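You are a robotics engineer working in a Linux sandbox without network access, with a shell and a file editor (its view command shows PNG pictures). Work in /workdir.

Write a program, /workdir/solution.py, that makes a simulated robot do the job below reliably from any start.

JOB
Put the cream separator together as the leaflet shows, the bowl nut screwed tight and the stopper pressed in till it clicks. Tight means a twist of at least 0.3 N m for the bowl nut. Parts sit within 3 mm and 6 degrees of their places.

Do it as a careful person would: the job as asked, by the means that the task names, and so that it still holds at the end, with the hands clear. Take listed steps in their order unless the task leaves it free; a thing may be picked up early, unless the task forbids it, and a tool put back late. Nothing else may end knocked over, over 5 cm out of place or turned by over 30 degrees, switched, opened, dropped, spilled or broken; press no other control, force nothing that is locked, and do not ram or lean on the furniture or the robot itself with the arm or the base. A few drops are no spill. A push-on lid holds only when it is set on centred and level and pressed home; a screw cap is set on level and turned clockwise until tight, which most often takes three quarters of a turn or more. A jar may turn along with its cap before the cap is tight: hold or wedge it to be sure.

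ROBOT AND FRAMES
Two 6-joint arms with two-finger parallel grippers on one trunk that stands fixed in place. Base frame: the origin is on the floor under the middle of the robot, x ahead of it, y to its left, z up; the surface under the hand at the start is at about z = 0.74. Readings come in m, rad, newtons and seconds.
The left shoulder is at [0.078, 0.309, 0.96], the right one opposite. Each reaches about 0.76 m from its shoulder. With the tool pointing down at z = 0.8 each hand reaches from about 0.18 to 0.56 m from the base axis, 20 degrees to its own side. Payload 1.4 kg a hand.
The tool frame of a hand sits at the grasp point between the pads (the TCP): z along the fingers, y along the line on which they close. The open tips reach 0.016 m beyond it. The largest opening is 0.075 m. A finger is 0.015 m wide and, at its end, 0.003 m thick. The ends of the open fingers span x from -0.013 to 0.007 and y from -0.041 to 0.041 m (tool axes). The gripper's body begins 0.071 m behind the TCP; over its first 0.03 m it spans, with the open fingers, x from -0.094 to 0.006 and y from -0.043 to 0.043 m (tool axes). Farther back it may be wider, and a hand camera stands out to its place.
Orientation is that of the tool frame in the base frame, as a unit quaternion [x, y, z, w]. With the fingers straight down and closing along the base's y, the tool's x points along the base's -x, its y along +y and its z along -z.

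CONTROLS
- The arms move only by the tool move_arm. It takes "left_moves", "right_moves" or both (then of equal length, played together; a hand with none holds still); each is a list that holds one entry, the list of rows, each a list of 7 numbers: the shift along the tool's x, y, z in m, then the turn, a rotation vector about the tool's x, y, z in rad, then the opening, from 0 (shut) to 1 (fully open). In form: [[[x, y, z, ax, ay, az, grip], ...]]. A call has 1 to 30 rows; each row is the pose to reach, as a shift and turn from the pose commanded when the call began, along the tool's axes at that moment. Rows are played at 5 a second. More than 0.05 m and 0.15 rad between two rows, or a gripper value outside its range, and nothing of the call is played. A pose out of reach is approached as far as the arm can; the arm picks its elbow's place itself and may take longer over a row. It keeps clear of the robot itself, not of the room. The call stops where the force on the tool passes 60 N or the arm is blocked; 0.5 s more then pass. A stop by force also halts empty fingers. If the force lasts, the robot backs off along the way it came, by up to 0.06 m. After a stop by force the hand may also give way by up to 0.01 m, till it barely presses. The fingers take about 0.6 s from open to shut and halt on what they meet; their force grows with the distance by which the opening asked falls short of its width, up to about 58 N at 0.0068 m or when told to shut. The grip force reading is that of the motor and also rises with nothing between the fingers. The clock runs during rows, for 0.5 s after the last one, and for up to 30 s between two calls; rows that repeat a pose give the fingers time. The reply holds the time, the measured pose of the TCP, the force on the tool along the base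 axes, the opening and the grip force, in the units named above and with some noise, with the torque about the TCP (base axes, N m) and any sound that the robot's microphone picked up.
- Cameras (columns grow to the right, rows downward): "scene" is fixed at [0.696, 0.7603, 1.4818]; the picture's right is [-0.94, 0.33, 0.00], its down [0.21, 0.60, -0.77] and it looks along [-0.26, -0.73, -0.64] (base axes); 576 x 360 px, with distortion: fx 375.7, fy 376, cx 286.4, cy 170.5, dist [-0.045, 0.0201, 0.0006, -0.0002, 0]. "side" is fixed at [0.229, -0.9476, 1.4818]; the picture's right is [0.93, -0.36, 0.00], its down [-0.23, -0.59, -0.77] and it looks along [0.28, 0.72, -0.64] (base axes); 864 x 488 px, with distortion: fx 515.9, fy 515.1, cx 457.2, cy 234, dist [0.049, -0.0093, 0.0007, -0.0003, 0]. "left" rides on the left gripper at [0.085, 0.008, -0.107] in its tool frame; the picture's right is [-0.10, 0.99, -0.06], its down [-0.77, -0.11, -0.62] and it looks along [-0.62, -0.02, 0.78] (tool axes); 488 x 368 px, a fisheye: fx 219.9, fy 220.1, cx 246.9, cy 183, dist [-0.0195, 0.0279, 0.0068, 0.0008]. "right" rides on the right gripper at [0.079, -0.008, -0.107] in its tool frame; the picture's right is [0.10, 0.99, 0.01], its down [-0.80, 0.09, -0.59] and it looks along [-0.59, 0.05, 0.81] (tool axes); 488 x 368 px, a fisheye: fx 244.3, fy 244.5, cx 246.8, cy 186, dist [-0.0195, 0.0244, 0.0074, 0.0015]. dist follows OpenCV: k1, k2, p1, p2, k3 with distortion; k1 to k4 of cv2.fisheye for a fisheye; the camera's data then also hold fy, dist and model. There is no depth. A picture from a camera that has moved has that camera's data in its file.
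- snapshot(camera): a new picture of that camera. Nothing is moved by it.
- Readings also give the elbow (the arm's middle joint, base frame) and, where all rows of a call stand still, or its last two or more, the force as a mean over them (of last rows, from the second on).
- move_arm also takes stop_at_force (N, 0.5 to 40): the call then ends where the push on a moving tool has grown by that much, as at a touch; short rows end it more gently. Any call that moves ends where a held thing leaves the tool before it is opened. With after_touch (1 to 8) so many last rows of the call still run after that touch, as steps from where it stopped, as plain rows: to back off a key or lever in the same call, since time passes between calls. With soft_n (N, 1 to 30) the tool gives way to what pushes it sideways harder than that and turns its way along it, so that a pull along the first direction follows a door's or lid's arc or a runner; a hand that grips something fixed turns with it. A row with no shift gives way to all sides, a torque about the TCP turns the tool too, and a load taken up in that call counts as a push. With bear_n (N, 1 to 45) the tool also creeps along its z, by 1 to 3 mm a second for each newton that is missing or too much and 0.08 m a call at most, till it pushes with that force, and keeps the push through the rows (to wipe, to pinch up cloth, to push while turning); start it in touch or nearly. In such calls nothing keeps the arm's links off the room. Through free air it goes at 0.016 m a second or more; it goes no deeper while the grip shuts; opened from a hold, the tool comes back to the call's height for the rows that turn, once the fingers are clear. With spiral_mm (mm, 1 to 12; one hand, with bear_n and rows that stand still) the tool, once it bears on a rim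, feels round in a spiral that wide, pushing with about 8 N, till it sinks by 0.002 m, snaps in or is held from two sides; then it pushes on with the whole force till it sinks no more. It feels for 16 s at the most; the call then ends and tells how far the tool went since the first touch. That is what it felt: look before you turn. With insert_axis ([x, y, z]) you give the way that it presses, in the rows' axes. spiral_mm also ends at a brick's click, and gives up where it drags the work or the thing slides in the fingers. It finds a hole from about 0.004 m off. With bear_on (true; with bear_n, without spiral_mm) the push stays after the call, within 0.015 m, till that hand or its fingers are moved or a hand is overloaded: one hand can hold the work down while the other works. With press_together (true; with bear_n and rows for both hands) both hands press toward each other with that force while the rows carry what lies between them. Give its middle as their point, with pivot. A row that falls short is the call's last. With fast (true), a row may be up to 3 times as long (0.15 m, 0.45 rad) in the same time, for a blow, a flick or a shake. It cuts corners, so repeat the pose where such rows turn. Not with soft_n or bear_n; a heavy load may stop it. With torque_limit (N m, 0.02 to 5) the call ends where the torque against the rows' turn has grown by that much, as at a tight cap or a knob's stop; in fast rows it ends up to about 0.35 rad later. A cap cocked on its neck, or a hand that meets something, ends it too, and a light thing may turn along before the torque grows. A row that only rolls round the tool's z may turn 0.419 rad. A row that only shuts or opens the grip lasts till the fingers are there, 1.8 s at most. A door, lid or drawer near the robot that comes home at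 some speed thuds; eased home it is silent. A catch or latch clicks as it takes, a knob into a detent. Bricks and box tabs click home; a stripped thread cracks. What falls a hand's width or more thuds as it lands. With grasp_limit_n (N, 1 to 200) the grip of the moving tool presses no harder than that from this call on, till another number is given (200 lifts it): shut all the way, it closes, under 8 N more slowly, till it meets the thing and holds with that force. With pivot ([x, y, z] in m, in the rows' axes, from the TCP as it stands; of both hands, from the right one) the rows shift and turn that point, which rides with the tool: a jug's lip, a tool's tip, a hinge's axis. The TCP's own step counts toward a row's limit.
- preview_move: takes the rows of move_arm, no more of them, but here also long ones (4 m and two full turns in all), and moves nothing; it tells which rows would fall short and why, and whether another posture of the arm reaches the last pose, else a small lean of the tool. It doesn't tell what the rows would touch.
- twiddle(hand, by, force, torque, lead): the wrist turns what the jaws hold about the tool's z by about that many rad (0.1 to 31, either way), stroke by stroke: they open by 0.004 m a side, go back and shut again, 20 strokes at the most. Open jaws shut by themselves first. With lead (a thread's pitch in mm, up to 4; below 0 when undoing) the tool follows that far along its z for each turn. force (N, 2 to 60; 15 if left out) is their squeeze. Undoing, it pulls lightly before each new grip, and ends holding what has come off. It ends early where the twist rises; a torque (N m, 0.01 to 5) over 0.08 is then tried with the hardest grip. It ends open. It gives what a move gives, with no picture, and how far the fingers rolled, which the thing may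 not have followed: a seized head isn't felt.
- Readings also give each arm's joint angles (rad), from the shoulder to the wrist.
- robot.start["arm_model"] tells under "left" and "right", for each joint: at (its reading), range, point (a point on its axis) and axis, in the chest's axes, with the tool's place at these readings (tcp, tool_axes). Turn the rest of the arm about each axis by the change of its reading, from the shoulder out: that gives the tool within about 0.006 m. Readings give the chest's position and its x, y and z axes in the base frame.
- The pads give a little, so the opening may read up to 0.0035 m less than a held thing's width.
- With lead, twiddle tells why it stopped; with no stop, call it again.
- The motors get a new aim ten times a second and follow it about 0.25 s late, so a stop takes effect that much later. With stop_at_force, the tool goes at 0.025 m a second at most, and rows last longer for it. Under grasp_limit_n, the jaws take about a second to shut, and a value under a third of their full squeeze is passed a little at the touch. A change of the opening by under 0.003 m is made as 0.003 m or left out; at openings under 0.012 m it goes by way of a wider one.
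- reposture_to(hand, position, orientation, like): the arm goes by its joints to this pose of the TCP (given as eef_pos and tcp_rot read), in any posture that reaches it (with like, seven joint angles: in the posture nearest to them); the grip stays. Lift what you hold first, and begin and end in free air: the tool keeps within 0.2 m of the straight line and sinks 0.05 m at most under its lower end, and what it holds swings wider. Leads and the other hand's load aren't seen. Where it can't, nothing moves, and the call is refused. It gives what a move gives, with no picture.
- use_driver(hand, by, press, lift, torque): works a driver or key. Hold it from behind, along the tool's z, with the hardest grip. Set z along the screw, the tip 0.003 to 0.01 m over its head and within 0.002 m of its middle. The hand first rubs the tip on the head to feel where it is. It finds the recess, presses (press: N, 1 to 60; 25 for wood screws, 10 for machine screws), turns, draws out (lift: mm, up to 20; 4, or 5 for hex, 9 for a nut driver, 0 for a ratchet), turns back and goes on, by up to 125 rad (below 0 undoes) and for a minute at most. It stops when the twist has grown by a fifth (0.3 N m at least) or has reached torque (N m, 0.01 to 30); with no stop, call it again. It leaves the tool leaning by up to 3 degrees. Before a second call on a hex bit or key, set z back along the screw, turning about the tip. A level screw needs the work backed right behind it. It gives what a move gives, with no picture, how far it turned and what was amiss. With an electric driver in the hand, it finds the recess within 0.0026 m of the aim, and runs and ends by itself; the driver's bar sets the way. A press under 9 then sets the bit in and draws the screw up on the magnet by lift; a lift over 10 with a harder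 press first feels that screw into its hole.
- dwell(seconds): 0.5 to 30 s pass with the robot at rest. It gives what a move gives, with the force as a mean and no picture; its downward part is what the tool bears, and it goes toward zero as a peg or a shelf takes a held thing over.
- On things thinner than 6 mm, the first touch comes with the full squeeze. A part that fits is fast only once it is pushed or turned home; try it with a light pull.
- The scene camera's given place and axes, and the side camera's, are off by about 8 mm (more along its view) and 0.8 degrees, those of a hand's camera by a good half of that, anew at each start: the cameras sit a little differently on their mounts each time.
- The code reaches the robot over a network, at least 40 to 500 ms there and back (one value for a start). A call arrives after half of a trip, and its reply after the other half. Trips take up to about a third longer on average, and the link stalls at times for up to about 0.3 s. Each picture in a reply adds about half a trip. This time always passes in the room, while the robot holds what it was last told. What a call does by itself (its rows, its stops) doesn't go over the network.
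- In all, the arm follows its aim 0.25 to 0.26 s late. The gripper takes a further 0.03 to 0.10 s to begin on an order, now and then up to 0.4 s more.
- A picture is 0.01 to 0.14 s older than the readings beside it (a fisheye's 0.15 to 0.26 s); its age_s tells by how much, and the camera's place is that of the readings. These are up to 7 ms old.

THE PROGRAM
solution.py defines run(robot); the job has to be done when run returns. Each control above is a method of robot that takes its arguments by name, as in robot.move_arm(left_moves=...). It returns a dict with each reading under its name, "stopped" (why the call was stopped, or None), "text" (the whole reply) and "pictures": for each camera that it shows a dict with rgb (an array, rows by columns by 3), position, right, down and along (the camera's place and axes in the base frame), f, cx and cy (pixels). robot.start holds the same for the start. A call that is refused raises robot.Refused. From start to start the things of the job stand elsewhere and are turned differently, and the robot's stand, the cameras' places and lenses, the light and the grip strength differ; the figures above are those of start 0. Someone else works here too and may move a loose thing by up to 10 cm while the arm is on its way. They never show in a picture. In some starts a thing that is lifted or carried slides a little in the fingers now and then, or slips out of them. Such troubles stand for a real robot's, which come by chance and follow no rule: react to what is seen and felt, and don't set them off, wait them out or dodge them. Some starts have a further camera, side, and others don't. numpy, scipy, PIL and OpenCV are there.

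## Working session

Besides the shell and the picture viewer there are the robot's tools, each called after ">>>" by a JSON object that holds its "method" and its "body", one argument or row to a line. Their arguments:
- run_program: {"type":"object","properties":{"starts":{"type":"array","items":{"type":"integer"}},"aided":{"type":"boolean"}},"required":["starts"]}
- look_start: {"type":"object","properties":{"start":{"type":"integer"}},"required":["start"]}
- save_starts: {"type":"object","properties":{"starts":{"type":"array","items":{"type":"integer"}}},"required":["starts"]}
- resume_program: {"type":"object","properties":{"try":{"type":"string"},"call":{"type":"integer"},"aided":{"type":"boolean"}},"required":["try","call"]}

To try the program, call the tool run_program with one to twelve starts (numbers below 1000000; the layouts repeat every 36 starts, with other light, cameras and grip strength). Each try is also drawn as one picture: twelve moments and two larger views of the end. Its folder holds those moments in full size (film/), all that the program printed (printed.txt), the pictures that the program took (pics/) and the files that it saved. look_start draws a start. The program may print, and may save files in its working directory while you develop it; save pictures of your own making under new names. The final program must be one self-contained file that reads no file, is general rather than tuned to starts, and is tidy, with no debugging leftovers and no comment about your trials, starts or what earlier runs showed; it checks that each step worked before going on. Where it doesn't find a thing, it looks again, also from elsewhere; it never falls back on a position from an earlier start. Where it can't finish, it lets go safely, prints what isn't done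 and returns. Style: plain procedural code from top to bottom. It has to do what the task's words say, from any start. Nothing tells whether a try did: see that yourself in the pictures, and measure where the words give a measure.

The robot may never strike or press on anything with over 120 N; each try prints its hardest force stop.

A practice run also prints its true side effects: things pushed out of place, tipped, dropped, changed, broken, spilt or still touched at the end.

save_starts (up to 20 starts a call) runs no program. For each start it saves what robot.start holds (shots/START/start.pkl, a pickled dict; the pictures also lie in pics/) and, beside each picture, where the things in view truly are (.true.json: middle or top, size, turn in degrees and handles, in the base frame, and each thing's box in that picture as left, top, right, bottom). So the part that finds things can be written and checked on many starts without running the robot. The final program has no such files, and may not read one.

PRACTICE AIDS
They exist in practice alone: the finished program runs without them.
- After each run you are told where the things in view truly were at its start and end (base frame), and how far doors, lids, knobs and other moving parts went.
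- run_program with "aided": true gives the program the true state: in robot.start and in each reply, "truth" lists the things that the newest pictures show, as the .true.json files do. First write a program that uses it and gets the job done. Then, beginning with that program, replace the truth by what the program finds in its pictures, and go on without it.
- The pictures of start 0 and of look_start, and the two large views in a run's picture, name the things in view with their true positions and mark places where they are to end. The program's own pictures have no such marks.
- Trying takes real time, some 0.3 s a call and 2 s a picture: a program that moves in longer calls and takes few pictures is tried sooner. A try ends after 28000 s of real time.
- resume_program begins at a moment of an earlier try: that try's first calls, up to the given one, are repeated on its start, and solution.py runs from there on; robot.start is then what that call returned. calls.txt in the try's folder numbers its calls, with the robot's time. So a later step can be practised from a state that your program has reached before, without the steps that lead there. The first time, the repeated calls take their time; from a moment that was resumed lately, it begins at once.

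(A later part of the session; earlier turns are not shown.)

```bash
cd /workdir/dev; cat src/f_fit.py
```

```text
# ---------------------------------------------------------------- picking and placing

IN_HAND = np.array([0.0015, 0.0005, 0.0015, 0.025, 0.05, 0.025])
JUST_PUT = np.array([0.0015, 0.0015, 0.003, 0.03, 0.03, 0.03])
SEATED = np.array([0.0005, 0.0005, 0.0008, 0.003, 0.003, 0.02])


def go(hand, pose, width=None):
    goal = joints_for(hand, pose)
    known["goal"] = hand, goal
    if leeway(goal) < -0.012:
        raise Trouble("a pose is out of reach")
    if room(hand, goal[None], arm_blocks(OTHER[hand]), table=False)[0] < 0.03:
        park(OTHER[hand])
    travel(hand, goal, width)


def rise(hand, height, speed=0.25, width=None):
    """Takes the tool straight up, as far as the arm reaches."""
    poses = frame(z=np.linspace(0, height, 25)) @ hand_pose(hand)
    reached = np.r_[leeway(joints_for(hand, poses[1:])) > -0.01, False].argmin()
    if reached:
        glide(hand, poses[reached], speed, width=width)


def gripping(hand, grip):
    """Whether the shut fingers stand about as far apart as this grip has them."""
    width = arms[hand]["width"]
    return arms[hand]["order"] == 0 and width > 0.0003 and abs(width - mm(grip[2])) < 0.009


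def close_on(thing, hand, grip):
    """Shuts the fingers and checks by their width that they have the part."""
    set_fingers(hand, 0)
    say(' shut', arms[hand]["width"], round(mm(grip[2]), 4))
    if not (gripping(hand, grip) and -0.0045 < arms[hand]["width"] - mm(grip[2]) < 0.0015):
        set_fingers(hand, opening(grip))
        raise Trouble("the fingers missed the %s" % thing["kind"])


def hover(thing, hand, pose, width):
    """Brings a hand over a part and sees that the part is still there."""
    go(hand, pose, width)
    doubt_place(hand, 0.002)
    look(hand)
    say('pick', thing["kind"], hand, thing["match"], untwist(inv(pose) @ hand_pose(hand)) * 1e3)
    if (thing["match"] or 0) < 0.25 and not thing["home"]:
        forget(thing)
        raise Trouble("the %s is not where it was" % thing["kind"])


def take_hold(thing, hand, grip, hold):
    kind = thing["kind"]
    above, over_rim = frame(z=approach_height(kind, grip)), frame(z=height_of(kind) + 0.01) @ resting(thing) @ hold
    if kind == "hopper" and not grip[0] and leeway(joints_for(hand, over_rim)) > 0:
        hover(thing, hand, over_rim, opening(grip))
    hover(thing, hand, above @ resting(thing) @ hold, opening(grip))
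    settle(hand, above @ resting(thing) @ hold, 0.2 * grip[3] * MM)
    glide(hand, resting(thing) @ hold, 0.2)
    look(hand)
    say(' down', thing["match"], untwist(inv(resting(thing) @ hold) @ hand_pose(hand)) * 1e3)
    if (hand_pose(hand) - resting(thing) @ hold)[2, 3] > 0.007:
        raise Trouble("the fingers do not get down round the %s" % kind)
    settle(hand, resting(thing) @ hold, 0.0018)
    close_on(thing, hand, grip)
    if thing["parent"] == "table":
        thing["origin"] = spot = resting(thing)
        if kind in RACKED and spot[2, 3] > known["x"][TABLE] + 0.018 and len(under(spot)) < 2:
            add_thing("peg", "table", frame(*spot[:2, 3], known["x"][TABLE]), STANDING)
    tool = hand_pose(hand)
    aside = (inv(tool) @ pose_of(thing) @ hold)[1, 3]
    attach(thing, hand, tool @ frame(y=-aside) @ inv(tool) @ pose_of(thing), np.zeros(6))
    loosen(thing, IN_HAND / 2)
    thing.update(grip=grip, hold=hold, lifted=False, mishaps=0)


def between_pads(thing):
    hand = thing["parent"]
    x, z = np.mgrid[-9:7:3, -5:17:3].reshape(2, -1) * MM
    pads = np.array([np.c_[x, 0 * x + side * arms[hand]["width"] / 2, z] for side in (1, -1)])
    return distances(apply(hand_pose(hand), pads), bodies([thing]), table=False).max() < 0.003


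def seek_in_fingers(picture, thing, held):
    """Searches for a part that may have slid far down, or swung round, from where it was held."""
    tool, pads = hand_pose(thing["parent"]), frame(z=0.0095)
    trials = [(1.45 * max(thing["match"] or 0, 0.2), snapshot_of_knowledge())]
    for slide, swing in itertools.product(np.arange(0, 0.04, 0.008), np.arange(-0.6, 0.7, 0.3)):
        restore(trials[0][1])
        slid = inv(tool) @ frame(z=-slide) @ tool @ held
        attach(thing, thing["parent"], tool @ pads @ frame(ry=swing) @ inv(pads) @ slid, np.zeros(6))
        loosen(thing, IN_HAND * 2.5)
        thing["match"] = sight(picture, thing)
        if between_pads(thing) and (pose_of(thing) - tool @ held)[2, 3] < 0.005:
            trials.append((thing["match"] or 0, snapshot_of_knowledge()))
    restore_best(trials)
    say('WIDE', trials[0][0], max([0] + [t[0] for t in trials[1:]]))


def check_hold(thing):
    """Sees how a part lies in the fingers, since it may have slid; tells whether it is still held well."""
    hand = thing["parent"]
    if not gripping(hand, thing["grip"]):
        raise Trouble("the %s has slipped out" % thing["kind"])
    held, picture = inv(hand_pose(hand)) @ pose_of(thing), photograph(hand)
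    trials, before = [], snapshot_of_knowledge()
    for looseness in (0.25, 1.0):
        restore(before)
        loosen(thing, IN_HAND * looseness)
        take_in(picture)
        trials.append(((thing["match"] or 0) - 0.07 * looseness, snapshot_of_knowledge()))
    restore_best(trials)
    if (thing["match"] or 0) < (0.22 if thing["kind"] == "disc" else 0.36):
        seek_in_fingers(picture, thing, held)
    moved = untwist(inv(hand_pose(hand)) @ pose_of(thing) @ thing["hold"])
    say(' hold', thing["match"], moved * 1e3, arms[hand]["width"], true_of(thing))
    return norm(moved[:3]) < 0.012 and norm(moved[3:]) < 0.25


def bringing(thing, pose):
    """The tool's pose that has the held thing at this pose."""
    return pose @ frame(rz=thing["spin"]) @ inv(pose_of(thing)) @ hand_pose(thing["parent"])


def over_seat(thing, height):
    return bringing(thing, seat_of(thing["kind"]) @ frame(z=height))


def off_seat(thing):
    """A thing's shift from its seat, its lean and its turn."""
    pose = inv(seat_of(thing["kind"])) @ pose_of(thing)
    return np.r_[pose[:3, 3], lean(pose), heading(pose)]


def in_guide(thing):
    off = off_seat(thing)
    return norm(off[:2]) < 0.005 and off[2] < entry_height(thing["kind"]) - 0.0005 and off[3] < 0.15


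def line_up(thing):
    """Brings a held part to just over its guide, checked by both hands' cameras."""
    hand, entry = thing["parent"], entry_height(thing["kind"])
    heights = np.linspace(clear_height(thing), entry + 0.01, 9)
    height = heights[np.minimum(leeway(joints_for(hand, over_seat(thing, heights))), 0.1).argmax()]
    go(hand, over_seat(thing, height))
    check_hold(thing)
    tell('above', thing)
    settle(hand, over_seat(thing, min(height, entry + 0.02)), 0.004)
    glide(hand, over_seat(thing, entry + 0.008), 0.3)
    view_thing(OTHER[hand], thing)
    look(OTHER[hand])
    tell('other', thing)
    if (thing["match"] or 0) < 0.25:
        check_hold(thing)
    settle(hand, over_seat(thing, entry + 0.003), 0.001)
    tell('entry', thing)


def sink(thing, height):
    """Lowers a part to this height over its seat without leaning on it; tells whether it got there."""
    for beyond in (0.0005, 0.0035):
        glide(thing["parent"], over_seat(thing, height - beyond), 0.12, touching=True)
        tell('lowered', thing)
        if off_seat(thing)[2] < height + 0.002:
            break
    return off_seat(thing)[2] < height + 0.0025


def lower(thing, height):
    """Lets a part down its guide; if it catches on the way, looks again and feels round."""
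    hand, angle = thing["parent"], np.linspace(0, 3 * np.pi, 49)
    for radius in (0, 0.002, 0.004, 0, 0.006, 0.009):
        if sink(thing, height):
            return
        say('WIGGLE', radius)
        if radius:
            reach = radius * np.minimum(1, np.minimum(angle, angle[::-1]) / 1.5)
            glide(hand, over_seat(thing, max(off_seat(thing)[2] - 0.003, height)), force=2.0)
            sweep(hand, frame(reach * np.cos(angle), reach * np.sin(angle)) @ aimed_pose(hand), 0.07, force=2.0)
        else:
            glide(hand, over_seat(thing, off_seat(thing)[2] + 0.002), 0.1)
            check_hold(thing)
            look(OTHER[hand])
            tell('relook', thing)
    if not sink(thing, height + 0.0015):
        raise Trouble("the %s does not go down" % thing["kind"])


def jostle(shift=0.0004):
    """Allows for each ring of the separator having shifted and turned a little, with all that rests on it."""
    rings = [thing for kind in ORDER[ORDER.index("milk spout"):] for thing in stack() if thing["kind"] == kind]
    for level in range(len(rings)):
        spread = np.zeros((3, len(known["x"])))
        for thing in rings[level:]:
            spread[:2, thing["at"][:3]] = shift * pose_of(thing)[:2, :3]
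            spread[2, thing["at"][5]] = 0.04 * ("spout" in thing["kind"])
        known["P"] += spread.T @ spread


def let_go(thing, parent, pose):
    """Takes the strain off the arm, opens the fingers and draws them up; the part is left at about this pose.

    A spout's wall could jam between the fingers, so they open further as its cone leaves them room.
    """
    hand = thing["parent"]
    if arms[hand]["touching"]:
        glide(hand, hand_pose(hand), touching=True)
    set_fingers(hand, opening(thing["grip"]))
    attach(thing, parent, pose, JUST_PUT if parent == "base" else STANDING)
    jostle()
    clear = hand_pose(hand)[2, 3] + approach_height(thing["kind"], thing["grip"])
    for wider in (0.004, 0.014) if "spout" in thing["kind"] else ():
        rise(hand, 0.008, width=opening(thing["grip"]) + wider)
    rise(hand, clear - hand_pose(hand)[2, 3])
    look(hand)
    thing["best"] = thing["match"] or 0
    look(OTHER[hand])
    thing["best"] = max(thing["best"], thing["match"] or 0)
    tell('released %.2f' % thing["best"], thing)


def leave_on_seat(thing):
    off = off_seat(thing)
    height = 0 if thing["kind"] in ("disc", "float", "stopper") else off[2]
    let_go(thing, "base", seat_of(thing["kind"]) @ frame(z=height, rz=off[4]))


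def set_down(thing, spot=None):
    """Puts a held part on this spot; failing that, a disc goes back on its peg and another part on a free spot."""
    hand, place = thing["parent"], None
    if spot is None and "disc" in thing["kind"]:
        spot = thing["origin"]
    if spot is not None:
        place = best_place(thing, spot[None], under(spot), 0.03, 0.02)
    if place is None:
        place = best_place(thing, free_spots(thing), [], 0.03, 0.5)
    if place is None:
        raise Trouble("there is no place to put the %s down" % thing["kind"])
    if norm(pose_of(thing)[:3, 3] - place[:3, 3]) > 0.035:
        go(hand, bringing(thing, frame(z=0.03) @ place))
        check_hold(thing)
    settle(hand, bringing(thing, frame(z=max(pose_of(thing)[2, 3] - place[2, 3], 0.005)) @ place), 0.002)
    glide(hand, bringing(thing, frame(z=-0.003) @ place), 0.15, touching=True)
    let_go(thing, "table", frame(*pose_of(thing)[:2, 3], place[2, 3], rz=heading(pose_of(thing))))


# ---------------------------------------------------------------- turning and pressing

TIGHT = 0.55
RING_PLAY = 0.002


def about(thing, angle):
    """A turn about the upright through a thing."""
    foot = frame(*pose_of(thing)[:3, 3])
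    return foot @ frame(rz=angle) @ inv(foot)


def free_turn(hand, thing, way):
    """How far the hand can turn about a thing on the separator: anticlockwise if way is 1, clockwise if -1."""
    angles = way * np.arange(0, 181, 2.5) * DEG
    tool = hand_pose(hand) if held_by(hand) else resting(thing) @ thing["hold"]
    easy = ease(hand, about(thing, angles) @ tool, 0.05, stack(), 0.004)
    reached = np.minimum.accumulate(easy) > min(easy[0], 0.05) - 0.01
    return way * np.max(abs(angles) * (reached & (easy >= min(0.15, 0.6 * easy[reached].max()))))


def grip_anew(thing):
    """Opens the fingers round a part that stands on the separator, turns back and grips it again."""
    hand, height = thing["parent"], off_seat(thing)[2]
    set_fingers(hand, opening(thing["grip"]))
    attach(thing, "base", seat_of(thing["kind"]) @ frame(z=height, rz=off_seat(thing)[4]), SEATED * 2)
    back = free_turn(hand, thing, 1)
    sweep(hand, about(thing, np.linspace(0, back, 25)) @ line_to(hand, resting(thing) @ thing["hold"]), 1.1)
    thing["rest"] = thing["rest"] @ frame(rz=back)
    look(hand)
    settle(hand, resting(thing) @ thing["hold"], 0.0015)
    tell('anew', thing)
    close_on(thing, hand, thing["grip"])
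    attach(thing, hand, pose_of(thing), np.zeros(6))
    loosen(thing, IN_HAND / 3)
    thing["spin"] = off_seat(thing)[4]


def stroke(thing, angle, speed, torque):
    """Turns a held part on its seat under a light push; tells whether the twist reached this torque."""
    hand = thing["parent"]
    if not arms[hand]["force"]:
        glide(hand, over_seat(thing, off_seat(thing)[2] - 0.001), force=2.5)
    poses = about(thing, np.linspace(0, angle, 33)) @ aimed_pose(hand)
    reply = sweep(hand, poses, speed, force=2.5, torque_limit=torque)
    thing["spin"] = off_seat(thing)[4]
    tell('stroke %.0f' % (angle / DEG), thing)
    return bool(reply["stopped"])


def turn_onto_shaft(spindle):
    """Turns the spindle until its socket drops onto the motor's square shaft."""
    lower(spindle, entry_height("spindle"))
    for _ in range(16):
        if off_seat(spindle)[2] < 0.0045:
            break
        angle = free_turn(spindle["parent"], spindle, -1)
        if angle > -5 * DEG:
            grip_anew(spindle)
        else:
            stroke(spindle, max(angle, -12 * DEG), 0.3, 0.25)
    lower(spindle, 0)


def pull_tight(nut):
    """Winds up the wrist against the nut in small steps; gives the twist that the nut bears."""
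    hand, twists = nut["parent"], [0, 0]
    while min(twists[-2:]) < TIGHT and len(twists) < 14:
        reply = sweep(hand, about(nut, np.linspace(0, -0.025, 5)) @ aimed_pose(hand), 0.2, touching=True)
        twists.append(reply[hand + "_torque"][2])
    say('  twists', twists[2:], reply[hand + "_finger_force"])
    return min(twists[-2:])


def screw_tight(nut):
    nut.update(lifted=False, spin=off_seat(nut)[4])
    for _ in range(70):
        angle = free_turn(nut["parent"], nut, -1)
        if stroke(nut, angle, 0.5 if off_seat(nut)[2] < 0.003 else 1.1, 0.3):
            if free_turn(nut["parent"], nut, -1) > -0.3:
                grip_anew(nut)
            if pull_tight(nut) > 0.7 * TIGHT:
                if off_seat(nut)[2] < 0.0035:
                    nut["tight"] = True
                    return
                say('COCKED')
                stroke(nut, free_turn(nut["parent"], nut, 1), 0.5, 1.0)
        grip_anew(nut)
    raise Trouble("the nut does not get tight")


def take_knob(stopper, push):
    """Grips the stopper's knob in a posture in which the arm can push down with up to this force."""
    options, grip = [], GRIPS["stopper"][0]
    holds = grip_pose(grip, PITCHES[:, None], TURNS).reshape(-1, 4, 4)
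    tools = resting(stopper) @ holds
    for hand in SIDES:
        q = joints_for(hand, tools)
        merit = ease(hand, tools, opening(grip), stack(), approach_height("stopper", grip))
        merit = np.minimum(merit, leeway(q + push * give(q)) / 0.2 + 0.3).clip(0, 0.5)
        merit *= np.exp(-abs(q[:, 4]) - 0.6 * abs(lean(tools) - 155 * DEG))
        options.append((merit.max(), hand, holds[merit.argmax()]))
    merit, hand, hold = max(options, key=lambda option: option[0])
    say('best hold', merit, hand, 180 - lean(hold) / DEG)
    if merit <= 0:
        raise Trouble("neither hand can work on the stopper")
    take_hold(stopper, hand, grip, hold)
    return hand


def press_home(stopper):
    """Grips the stopper's knob and pushes it straight down, each time harder, until it clicks."""
    hand = take_knob(stopper, 50)
    jostle(0.0007)
    play(hand, [arms[hand]["aim"]] * 5, force=14.0)
    for peak in (26, 38, 45, 50):
        if known["clicked"] or off_seat(stopper)[2] < -0.025:
            break
        ramp = np.linspace(14, peak, peak // 5)
        play(hand, [arms[hand]["q"]] * (2 * len(ramp) + 1), force=np.r_[ramp, peak, ramp[::-1]])
        tell('press %d w %.4f' % (peak, arms[hand]["width"]), stopper)
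    play(hand, [arms[hand]["q"]] * 3, force=6.0)
    play(hand, [arms[hand]["q"]] * 3, touching=True)
    tell('relaxed', stopper)
    leave_on_seat(stopper)


def off_axis(thing):
    return pose_of(thing)[:2, 3] - pose_of(named("base"))[:2, 3]


def shift_to(thing, offset):
    attach(thing, "base", frame(*offset - off_axis(thing)) @ pose_of(thing), SEATED)


def drag(stopper, goal):
    """Draws the held stopper sideways, in small steps, to this offset from the axis."""
    hand, way = stopper["parent"], unit(goal - off_axis(stopper))
    for _ in range(20):
        miss = goal - off_axis(stopper)
        say('  centre', miss * 1e3, LOG[-1][2].get(hand + '_contact_force'))
        if norm(miss) < 0.0006 or miss @ way < 0.0002:
            break
        glide(hand, frame(*unit(miss) * 0.0014) @ aimed_pose(hand), 0.1, touching=True)
    glide(hand, hand_pose(hand), 0.2, touching=True)


def centre(stopper):
    """Draws the upper rings, by the stopper, back over the base's axis, the lowest first.

    Their play adds up. A ring comes along only when each of those above it has gone beyond it by that play.
    """
    take_knob(stopper, 0)
    over_axis, rings = off_axis(stopper) - off_axis(named("hopper")), [named(kind) for kind in STACKED[1:]]
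    for level, ring in enumerate(rings):
        if norm(off_axis(ring)) > 0.001:
            offsets = np.outer(np.arange(len(rings) - level), -RING_PLAY * unit(off_axis(ring)))
            drag(stopper, over_axis + offsets[-1])
            for thing, offset in zip(rings[level:], offsets):
                shift_to(thing, offset)
    shift_to(named("float"), off_axis(named("float chamber")))
    jostle(0.0006)
    leave_on_seat(stopper)


def beside_pipe(spout, turn):
    """A hand, and a place for its shut fingers in a spout's frame, from which it can push the pipe by this turn."""
    reach, _, height = SHAPES[spout["kind"]]["solids"][1]["place"][:3] @ [0, 0, 0.058, 1] / MM
    tips = grip_pose((0, height - 10), PITCHES[:, None], TURNS).reshape(-1, 4, 4)
    options, places = [], frame(mm(reach), -0.028 * np.sign(turn)) @ tips
    first = resting(spout) @ places
    last = about(spout, turn + 0.16 * np.sign(turn)) @ first
    for hand in SIDES:
        merit = np.minimum(ease(hand, first, 0, [], 0.03), ease(hand, last, 0, [spout], 0.03)).clip(0, 0.5)
        merit *= np.exp(-0.5 * abs(joints_for(hand, last)[:, 4]) - 0.6 * abs(lean(last) - 165 * DEG))
        options.append((merit.max(), hand, places[merit.argmax()]))
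    merit, hand, place = max(options, key=lambda option: option[0])
    say('BESIDE', spout["kind"], round(turn / DEG), merit, hand, 180 - lean(place) / DEG)
    if merit < 0.008:
        raise Trouble("neither hand reaches the %s's pipe" % spout["kind"])
    return hand, place


def straighten(spouts):
    """Pushes the lowest of these spouts round towards its place; those above it turn along."""
    spout = spouts[0]
    turn = np.clip(-off_seat(spout)[4], -0.6, 0.6)
    hand, place = beside_pipe(spout, turn)
    go(hand, frame(z=0.03) @ resting(spout) @ place, 0)
    look(hand)
    glide(hand, resting(spout) @ place, 0.25)
    look(hand)
    angles = np.sign(turn) * np.linspace(0, 0.3, 61)
    fingers = apply(about(spout, angles) @ hand_pose(hand), cloud_of_blocks(hand_blocks(hand, 0)[4:]))
    run_up = angles[np.r_[distances(fingers, bodies([spout]))[:-1] < 0.0005, True].argmax()]
    say(' run up', run_up / DEG)
    sweep(hand, about(spout, np.linspace(0, run_up + turn, 25)) @ aimed_pose(hand), 0.1)
    sweep(hand, about(spout, np.linspace(0, -run_up, 9)) @ aimed_pose(hand), 0.25)
    for turned in spouts:
        attach(turned, "base", pose_of(turned) @ frame(rz=turn), SEATED)
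    jostle(0.0007)
    rise(hand, 0.03)


# ---------------------------------------------------------------- the job

def pin(thing):
    off = off_seat(thing)
    attach(thing, "base", seat_of(thing["kind"]) @ frame(*off[:3] * 0.6, rz=off[4]), SEATED)


def pick(thing):
    """Takes a part up, or first one that is in its way; puts it down again if it slides or has to stop over."""
    thing, way = in_the_way(thing) or (thing, choose(thing))
    hand, grip, hold, thing["spin"], spot = way
    from_table = thing["parent"] == "table"
    take_hold(thing, hand, grip, hold)
    thing["lifted"] = True
    rise(hand, 0.035 if from_table else clear_height(thing))
    if not check_hold(thing) and from_table:
        say('SLID')
        thing["spin"], spot = 0, thing["origin"]
    if spot is not None:
        set_down(thing, spot)


def fit(thing):
    """Takes a held part to its seat, or puts it down if this grip will not do."""
    kind = thing["kind"]
    if thing["mishaps"] > 2 or best_place(thing, seat_of(kind)[None], stack(), entry_height(kind) + 0.01, 0.02) is None:
        return set_down(thing)
    line_up(thing)
    if kind == "spindle":
        turn_onto_shaft(thing)
    elif kind == "nut":
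        lower(thing, entry_height("nut"))
        screw_tight(thing)
    elif kind == "float":
        settle(thing["parent"], over_seat(thing, 0.0025), 0.0007)
        tell('hover', thing)
    else:
        if entry_height(kind) > 0.018:
            lower(thing, entry_height(kind) - 0.007)
        lower(thing, {"disc": 0.014, "stopper": 0.007}.get(kind, 0))
    return leave_on_seat(thing)


def advance(thing):
    """Does the next step for a part that is not yet in its place."""
    entered = thing["parent"] == "base" and in_guide(thing)
    if thing["parent"] in SIDES:
        fit(thing)
    elif entered and thing["kind"] == "stopper":
        press_home(thing)
    elif entered and thing["kind"] == "nut":
        take_hold(thing, *choose(thing)[:3])
        screw_tight(thing)
        leave_on_seat(thing)
    else:
        pick(thing)


def inspect(thing):
    """Looks again, with both hands, for a part that should be on the separator."""
    attach(thing, "base", seat_of(thing["kind"]) @ frame(z=0.002, rz=thing["spin"]), JUST_PUT * [3, 3, 2, 3, 3, 4])
    thing["best"] = 0
    for hand in SIDES:
        view_thing(hand, thing)
        look(hand)
        thing["best"] = max(thing["best"], thing["match"] or 0)
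    tell('INSPECTED %.2f' % thing["best"], thing)


def is_home(thing):
    kind = thing["kind"]
    if thing["parent"] != "base":
        return False
    if thing["best"] < 0.3:
        inspect(thing)
    if thing["best"] < 0.3:
        forget(thing)
        raise Trouble("the %s is not on the separator" % kind)
    off = off_seat(thing)
    if kind == "stopper":
        return known["clicked"] and in_guide(thing)
    placed = norm(off[:2]) < (0.0017 if kind == "float" else 0.0028) and off[2] < 0.003 and off[3] < 4 * DEG
    return placed and ("spout" not in kind or abs(off[4]) < 3 * DEG) and (kind != "nut" or thing["tight"])


def back_off():
    """After a step has failed, gets both hands clear and sees whether a held part is still there."""
    for hand in SIDES:
        thing = held_by(hand)
        if thing or arms[hand]["touching"]:
            play(hand, [arms[hand]["q"]] * 4, touching=True)
        at_seat = thing and norm(off_seat(thing)[:2]) < 0.03
        if thing and not gripping(hand, thing["grip"]):
            say('LOST', thing["kind"], pose_of(thing)[:3, 3] * 1e3, arms[hand]["width"])
            attach(thing, "base", seat_of(thing["kind"]), JUST_PUT)
            thing["best"] = 0
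            if not at_seat:
                forget(thing)
            set_fingers(hand, opening(thing["grip"]))
            rise(hand, 0.04)
        elif at_seat and not thing["lifted"]:
            leave_on_seat(thing)
        elif thing:
            thing["mishaps"] += 1
            rise(hand, max(clear_height(thing) - off_seat(thing)[2], 0.002) if at_seat else 0.02)
        elif room(hand, arms[hand]["q"][None])[0] < 0.02:
            rise(hand, 0.04)


def attempt(step, *arguments):
    """Does a step and gives its result; if it fails, the hands back off and that posture is shunned for a while."""
    try:
        if known["stuck"]:
            back_off()
            known["stuck"] = False
        return step(*arguments)
    except (Trouble, known["robot"].Refused, np.linalg.LinAlgError) as trouble:
        say('TROUBLE', trouble)
        print("A step failed: %s." % str(trouble).split(";")[0])
        known["shunned"].append(known["goal"])
        known["stuck"] = True
        return None


def work_on(kind):
    """Does one step towards getting a part of this kind into its place; tells whether it is there."""
    for held in filter(None, map(held_by, SIDES)):
        if held["kind"] != kind:
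            set_down(held)
    loose = [thing for thing in things if thing["kind"] == kind and not thing["home"]]
    gone = [thing for thing in on_table() if thing["misses"] > 2]
    if (missing(kind) or gone) and all(thing["parent"] == "table" for thing in loose):
        return survey()
    thing = max(loose, key=lambda thing: (thing["parent"] != "table", pose_of(thing)[0, 3]))
    if not is_home(thing):
        return advance(thing)
    for covered in [t for t in stack() if t["kind"] == "disc" and t["home"]]:
        forget(covered)
    pin(thing)
    thing["home"] = True
    known["done"].append(kind)
    say('HOME', kind)
    return True


def look_from_side(hand, kind):
    """A picture of the place where this spout's pipe belongs."""
    place = scaled(seat_of(kind), known["x"][SCALE]) @ SHAPES[kind]["solids"][1]["place"]
    along = apply(place, np.outer(np.linspace(0, 0.07, 8), [0, 0, 1]))
    view(hand, along, [named(kind)], 0.4, SIDES[hand] * 100 * DEG)
    jostle(0.0002)
    return look(hand)


def look_from_front(hand):
    axis = apply(pose_of(named("base")), np.outer(mm(np.linspace(60, 220, 8)), [0, 0, 1]))
    view(hand, axis, stack(), 0.4, SIDES[hand] * 165 * DEG)
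    look(hand)
    tell('front', named("hopper"))


def find_pipe(pictures, spout):
    """Finds the pipe of a spout on the separator, however far it has been turned."""
    pose = pose_of(spout)
    angle, score = pipe_heading(pictures, spout["kind"], pose[:3, 3], screens_for(spout) + bodies([spout])[:1])
    say('  pipe', wrap(angle - heading(pose)) / DEG, score)
    if score < 0.42:
        raise Trouble("the %s's pipe is not to be seen" % spout["kind"])
    if abs(wrap(angle - heading(pose))) > 2 * DEG:
        attach(spout, "base", frame(*pose[:3, 3], rz=angle), SEATED)
    tell('check ' + spout["kind"], spout)


def true_up(tries):
    """Corrects a spout that has been dragged round, or rings that are off the axis; tells whether all was well."""
    complete, pictures = known["done"] == ORDER, []
    spouts = [named(kind) for kind in known["done"] if "spout" in kind]
    for hand, kind in zip(SIDES, STACKED) if spouts else ():
        if complete:
            look_from_front(hand)
        pictures.append(look_from_side(hand, kind))
    for spout in spouts:
        find_pipe(pictures, spout)
    for level, spout in enumerate(spouts):
        if abs(off_seat(spout)[4]) > 3 * DEG:
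            return straighten(spouts[level:])
    say('axis', *[(off_axis(t) * 1e3) for k in STACKED for t in stack() if t["kind"] == k])
    if complete and max(norm(off_axis(named(kind))) for kind in STACKED[1:]) > 0.0015 + 0.0002 * min(tries, 5):
        return centre(named("stopper"))
    return True


def get_ready():
    for hand in SIDES:
        if hand_pose(hand)[2, 3] < 0.97:
            rise(hand, 0.99 - hand_pose(hand)[2, 3], 1.0)
    survey()
    return not any(map(missing, ORDER))


def install(kind):
    """Gets a part of this kind into its place, trying again where a step fails; tells whether it is there."""
    known.update(shunned=[], clicked=False)
    rounds = known["rounds"]
    for _ in range(24):
        if attempt(work_on, kind):
            return True
        if known["rounds"] > rounds + 4 or len(known["shunned"]) > 9:
            break
    return False


def clear_hands():
    for hand in SIDES:
        if held_by(hand):
            set_down(held_by(hand))
    for hand in [*SIDES] * 2:
        park(hand)
    return True


def run(robot):
    begin(robot)
    true = True
    any(attempt(get_ready) for _ in range(3))
    for kind in ORDER:
        if not install(kind):
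            break
        true = any(attempt(true_up, tries) for tries in range(10))
    any(attempt(clear_hands) for _ in range(4))
    left = ORDER[len(known["done"]):] + ["lining up the spouts and the hopper"] * (not true)
    print("Not done: " + ", ".join(left) if left else "The separator is put together.")
```

```bash
cd /workdir/dev; cat src/c_move.py
```

```text
# ---------------------------------------------------------------- moving

OPEN = 0.075
LAG = np.array([2.0, 4.0, 2.4, 1.3, 1.6, 1.5]) * 1e-3
STIFFNESS = np.array([80, 80, 80, 10, 10, 10])


class Trouble(Exception):
    """A step did not work."""


def read_pose(reply, hand):
    return twist(np.r_[reply[hand + "_eef_pos"], Rotation.from_quat(reply[hand + "_tcp_rot"]).as_rotvec()])


def shake(hand, q):
    """The farther an arm moves, the less is known of its wobble."""
    wobble, kept = ARM[hand][26:], np.exp(-0.008 - norm(q - arms[hand]["q"]))
    known["x"][wobble] *= kept
    known["P"][wobble, :] *= kept
    known["P"][:, wobble] *= kept
    known["P"][wobble, wobble] += (1 - kept ** 2) * ARM_SIGMA[26:] ** 2


def doubt_place(hand, sigma):
    known["P"][ARM[hand][11:14], ARM[hand][11:14]] += sigma ** 2


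def note(reply):
    known["clicked"] |= any(sound in reply["text"].partition("heard")[2] for sound in ("snap", "click"))
    for hand, arm in arms.items():
        q = solve(inv(SHOULDER[hand]) @ read_pose(reply, hand))
        shake(hand, q)
        arm.update(slack=np.clip(arm["slack"] + (q[0] - arm["q"][0]) / PLAY, -1, 1), still=norm(q - arm["q"]) < 0.003,
                   q=q, aim=arm["aim"] if arm["touching"] else q, width=reply[hand + "_grip_width"])


def give(q):
    """How far the joints' aims must lie ahead for the fingertips to press straight down with one newton."""
    tips = links(q[..., None, :] + 1e-6 * np.eye(7, 6))[-1] @ [0, 0, 0.012, 1]
    return (tips[..., 6:, 2] - tips[..., :6, 2]) / 1e-6 / STIFFNESS


def play(hand, path, width=None, force=0.0, touching=False, **options):
    """Runs through joint poses, one a row, aiming ahead of each joint by what its friction makes it lag.

    The downward push changes to force on the way, or is given for each row. In free air the place where the arm
    comes to rest counts as its aim, which takes up its sag; in touch the aim is remembered, so that the next move
    takes the strain off.
    """
    arm = arms[hand]
    arm["order"] = arm["order"] if width is None else float(np.clip(width / OPEN, 0, 1))
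    forces = force if np.ndim(force) else np.linspace(arm["force"], force, len(path) + 1)[1:]
    for first in range(0, len(path), 29):
        aims, pushes = np.vstack([arm["aim"], *path[first:first + 29]]), np.r_[arm["force"], forces[first:first + 29]]
        loaded, lags, run_up, slack = aims + give(aims) * pushes[:, None], [arm["lag"]], np.zeros(6), arm["slack"]
        for step in np.diff(loaded, axis=0):
            run_up = np.clip(run_up + step, -0.0008, 0.0008)
            lags.append(np.where(abs(run_up) > 0.0007, LAG * np.sign(run_up), lags[-1]))
            slack = np.clip(slack + step[0] / PLAY, -1, 1)
        tools = links(loaded + lags)[-1]
        rows = [[*map(float, row), arm["order"]] for row in untwist(inv(tools[0]) @ tools[1:]).round(6)]
        reply = known["robot"].move_arm(**{hand + "_moves": [rows + rows[-1:]]}, **options)
        if reply["stopped"]:
            arm.update(touching=False, lag=np.zeros(6), force=0.0)
            note(reply)
            if "torque" in reply["stopped"]:
                break
            raise Trouble("the %s arm was %s" % (hand, reply["stopped"]))
        arm.update(touching=touching or pushes[-1] > 0, aim=aims[-1], lag=lags[-1], force=pushes[-1])
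        note(reply)
        if np.ptp(aims[:, 0]) > 0.03:
            arm["slack"] = slack
    return reply


def paced(path, speed=1.0):
    """Rows along a dense joint path, easing in and out."""
    tools = links(path)[-1]
    steps = untwist(inv(tools[:-1]) @ tools[1:])
    way = np.r_[0, np.cumsum(np.maximum(norm(steps[:, :3]) / 0.04, norm(steps[:, 3:]) / 0.125) / speed + 1e-9)]
    for count in itertools.count(1):
        rates = np.minimum(1, np.minimum(0.4 * np.arange(1, count + 1), 0.12 * np.arange(count, 0, -1) ** 2))
        if rates.sum() >= way[-1]:
            marks = np.cumsum(rates) / rates.sum() * way[-1]
            return np.stack([np.interp(marks, way, joint) for joint in path.T], -1)


def aimed_pose(hand):
    return hand_pose(hand, arms[hand]["aim"])


def follow(hand, poses):
    """Joint path through poses that begin where the tool is, taking up the first joint's play."""
    arm = arms[hand]
    path = joints_for(hand, poses, arm["slack"])
    if leeway(path[-1]) < -0.012:
        raise Trouble("a pose is out of reach")
    swing = path[-1, 0] - path[0, 0]
    if abs(swing) > 0.0006:
        path[1:, 0] += (PLAY + known["x"][ARM[hand][10]]) * (np.sign(swing) - arm["slack"])
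    return path


def sweep(hand, poses, speed=0.5, **options):
    """Takes the tool through these poses; the other arm gives way first if need be."""
    path = follow(hand, poses)
    if room(hand, path[::4], arm_blocks(OTHER[hand]), table=False).min() < 0.02:
        park(OTHER[hand])
    return play(hand, paced(path, speed), **options)


def line_to(hand, pose):
    here = aimed_pose(hand)
    return here @ twist(np.linspace(0, 1, 25)[:, None] * untwist(inv(here) @ pose))


def glide(hand, pose, speed=0.5, **options):
    return sweep(hand, line_to(hand, pose), speed, **options)


def settle(hand, pose, within):
    for share in (1.0, 0.7, 0.6, 0.6):
        here = hand_pose(hand)
        miss = untwist(inv(here) @ pose)
        if norm((pose[:3, 3] - here[:3, 3]) * [1, 1, 0.8]) < within and norm(miss[3:]) < 0.01 + 5 * within:
            break
        glide(hand, here @ twist(share * miss), 0.1 + 3 * norm(miss[:3]))


def set_fingers(hand, width, **options):
    return play(hand, [arms[hand]["aim"]], width, touching=True, **options)


def held_by(hand):
    return next((thing for thing in things if thing["parent"] == hand), None)


def cloud_of(kind):
    points = []
    for body in SHAPES[kind]["solids"]:
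        corners = body["profile"]
        for r, z in np.vstack([corners[1:], (corners[1:] + corners[:-1]) / 2]):
            if r > 0.6 * corners[:, 0].max() or z in (0, corners[:, 1].max()):
                angle = np.linspace(0, 2 * np.pi, 4 + int(r / 0.004), endpoint=False)
                points.append(apply(body["place"], np.c_[r * np.cos(angle), r * np.sin(angle), z + 0 * angle]))
    return np.vstack(points)


def distances(points, obstacles, table=True):
    """For each row of points, the least distance from the obstacles, up to 5 cm."""
    flat = points.reshape(-1, 3).astype(np.float32)
    least = np.minimum(flat[:, 2] - known["x"][TABLE] * table, 0.05)
    columns = flat.T.copy()
    for body, place in obstacles:
        corners = apply(place, body["corners"])
        near = np.arange(len(flat))
        for axis in (2, 1, 0):
            values = columns[axis, near] if axis < 2 else columns[axis]
            near = near[(values > corners[:, axis].min() - 0.05) & (values < corners[:, axis].max() + 0.05)]
        local = apply(inv(place), flat[near])
        if "planes" in body:
            gap = (local @ body["planes"][:, :3].T + body["planes"][:, 3]).max(1)
        else:
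            cell = np.c_[local[:, 2] + 0.06, norm(local[:, :2])] * 2000 + 0.5
            gap = body["distance"][tuple(np.clip(cell.astype(int), 0, np.array(body["distance"].shape) - 1).T)]
        least[near] = np.minimum(least[near], gap)
    return least.reshape(points.shape[:-1]).min(-1, initial=0.05)


def surroundings(hand, without=()):
    chosen = [t for t in things if t["parent"] != hand and not any(t is other for other in without)]
    return bodies(chosen) + arm_blocks(OTHER[hand]) + TRUNK


def cloud_of_blocks(blocks):
    return np.concatenate([apply(place, b["cloud"]) for b, place in blocks], -2)


def held_cloud(hand):
    """Points, in the tool's frame, on what a hand holds."""
    thing = held_by(hand)
    if not thing:
        return np.zeros((0, 3))
    return apply(inv(hand_pose(hand)) @ scaled(pose_of(thing), size_of(thing)), cloud_of(thing["kind"]))


def room(hand, q, obstacles=None, table=True):
    """Clearance of the arm, and of what it holds, at each of these joint poses."""
    cloud = np.vstack([cloud_of_blocks(hand_blocks(hand, arms[hand]["width"])), held_cloud(hand)])
    points = np.hstack([cloud_of_blocks(link_blocks(hand, q)[1:]), apply(hand_pose(hand, q), cloud)])
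    return distances(points, obstacles or surroundings(hand), table)


def between(a, b):
    return np.linspace(a, b, 3 + int(norm((b - a) * [1, 1, 1, 0.6, 0.5, 0.4]) / 0.04))


def way_points(hand, ends):
    """Joint poses over the two ends of a move and over the way between them."""
    rng = np.random.default_rng(len(known["shunned"]))
    share = np.r_[np.repeat([0, 1], 4), np.clip(rng.uniform(-0.3, 1.3, 300), 0, 1)][:, None]
    level = hand_pose(hand, ends[0] + share * (ends[1] - ends[0]))
    shift, tilt = rng.normal([-0.03, 0, 0.06], 0.06, (len(share), 3)), rng.choice([0, 0, -0.2, -0.4], len(share))
    shift[::2, 2] += level[:, 2, 3].max() - level[::2, 2, 3]
    shift[:8], tilt[:8] = [(0, 0, z) for z in (0.025, 0.05, 0.09, 0.14)] * 2, 0
    swung = [ends[0] + part * (ends[1] - ends[0]) - [0, angle, 0, 0, 0, 0]
             for part in (0, 0.5, 1) for angle in (0.07, 0.15, 0.3, 0.5)]
    nodes = np.vstack([swung, joints_for(hand, frame(*shift.T) @ level @ frame(ry=tilt))])
    nodes = nodes[leeway(nodes) > 0][:160]
    return nodes[room(hand, nodes) > 0.02]


def route(hand, goal):
    """Joint path to the goal, by up to two way points, that keeps clear of everything; or None."""
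    ends = np.array([arms[hand]["aim"], goal])
    end_poses, end_room, nodes = hand_pose(hand, ends), room(hand, ends), np.vstack([ends, way_points(hand, ends)])
    cost = norm((nodes[:, None] - nodes) * [1, 1, 1, 0.5, 0.4, 0.3]) + 0.05
    checked, blame = {}, np.zeros(len(nodes))
    for _ in range(400):
        total = (cost[0] + blame)[:, None] + cost + cost[1] + blame
        first, second = np.unravel_index(total.argmin(), total.shape)
        if not np.isfinite(total[first, second]):
            break
        legs = [leg for leg in ((0, first), (first, second), (second, 1)) if leg[0] != leg[1]]
        for a, b in sorted(legs, key=min):
            if (a, b) not in checked:
                path = between(nodes[a], nodes[b])
                away = norm(hand_pose(hand, path)[:, None, :3, 3] - end_poses[:, :3, 3])
                if (room(hand, path) < np.minimum(0.022, (end_room - 0.003 + 0.15 * away).min(1))).any():
                    cost[a, b] = cost[b, a] = np.inf
                    blame[[a, b]] += 0.03 * (min(a, b) > 1)
                    break
                checked[a, b] = path
        else:
            return np.vstack([checked[leg] for leg in legs])
    return None


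def travel(hand, goal, width=None):
    path = route(hand, goal)
    if path is None and park(OTHER[hand]):
        path = route(hand, goal)
    if path is None:
        raise Trouble("no clear way for the %s arm" % hand)
    play(hand, paced(path, 0.8 if held_by(hand) else 1.0), width)
    doubt_place(hand, 0.0015)


def rest_joints(hand):
    return solve(frame(0.24, 0.08 * SIDES[hand], 0.06) @ attitude(0.3 * SIDES[hand], 0.3))


def park(hand):
    """Takes an arm out to its side; tells whether it had to move."""
    path = route(hand, rest_joints(hand)) if norm(arms[hand]["q"] - rest_joints(hand)) > 0.1 else None
    if path is not None:
        play(hand, paced(path))
    return path is not None


def begin(robot):
    things.clear()
    known.update(robot=robot, done=[], shunned=[], goal=(None, None), rounds=0, clicked=False, stuck=False,
                 x=np.r_[1, 0.74, np.zeros(64)],
                 P=np.diag(np.r_[0.05, 0.008, ARM_SIGMA, ARM_SIGMA] ** 2))
    for hand in SIDES:
        picture, tool, camera = robot.start["pictures"][hand], read_pose(robot.start, hand), np.eye(4)
        camera[:3] = np.c_[picture["right"], picture["down"], picture["along"], picture["position"]]
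        q = solve(inv(SHOULDER[hand]) @ tool)
        arms[hand] = {"q": q, "aim": q, "force": 0.0, "slack": 0.0, "lag": np.zeros(6), "order": 1.0,
                      "touching": False, "still": True,
                      "width": robot.start[hand + "_grip_width"], "mount": twist(untwist(inv(tool) @ camera))}


def photograph(hand):
    """Pictures lag behind the readings, so the arm has to have come to rest."""
    for _ in range(5):
        if not arms[hand]["still"]:
            note(known["robot"].dwell(seconds=0.5))
    return prepare(known["robot"].snapshot(camera=hand)["pictures"][hand], hand)
```

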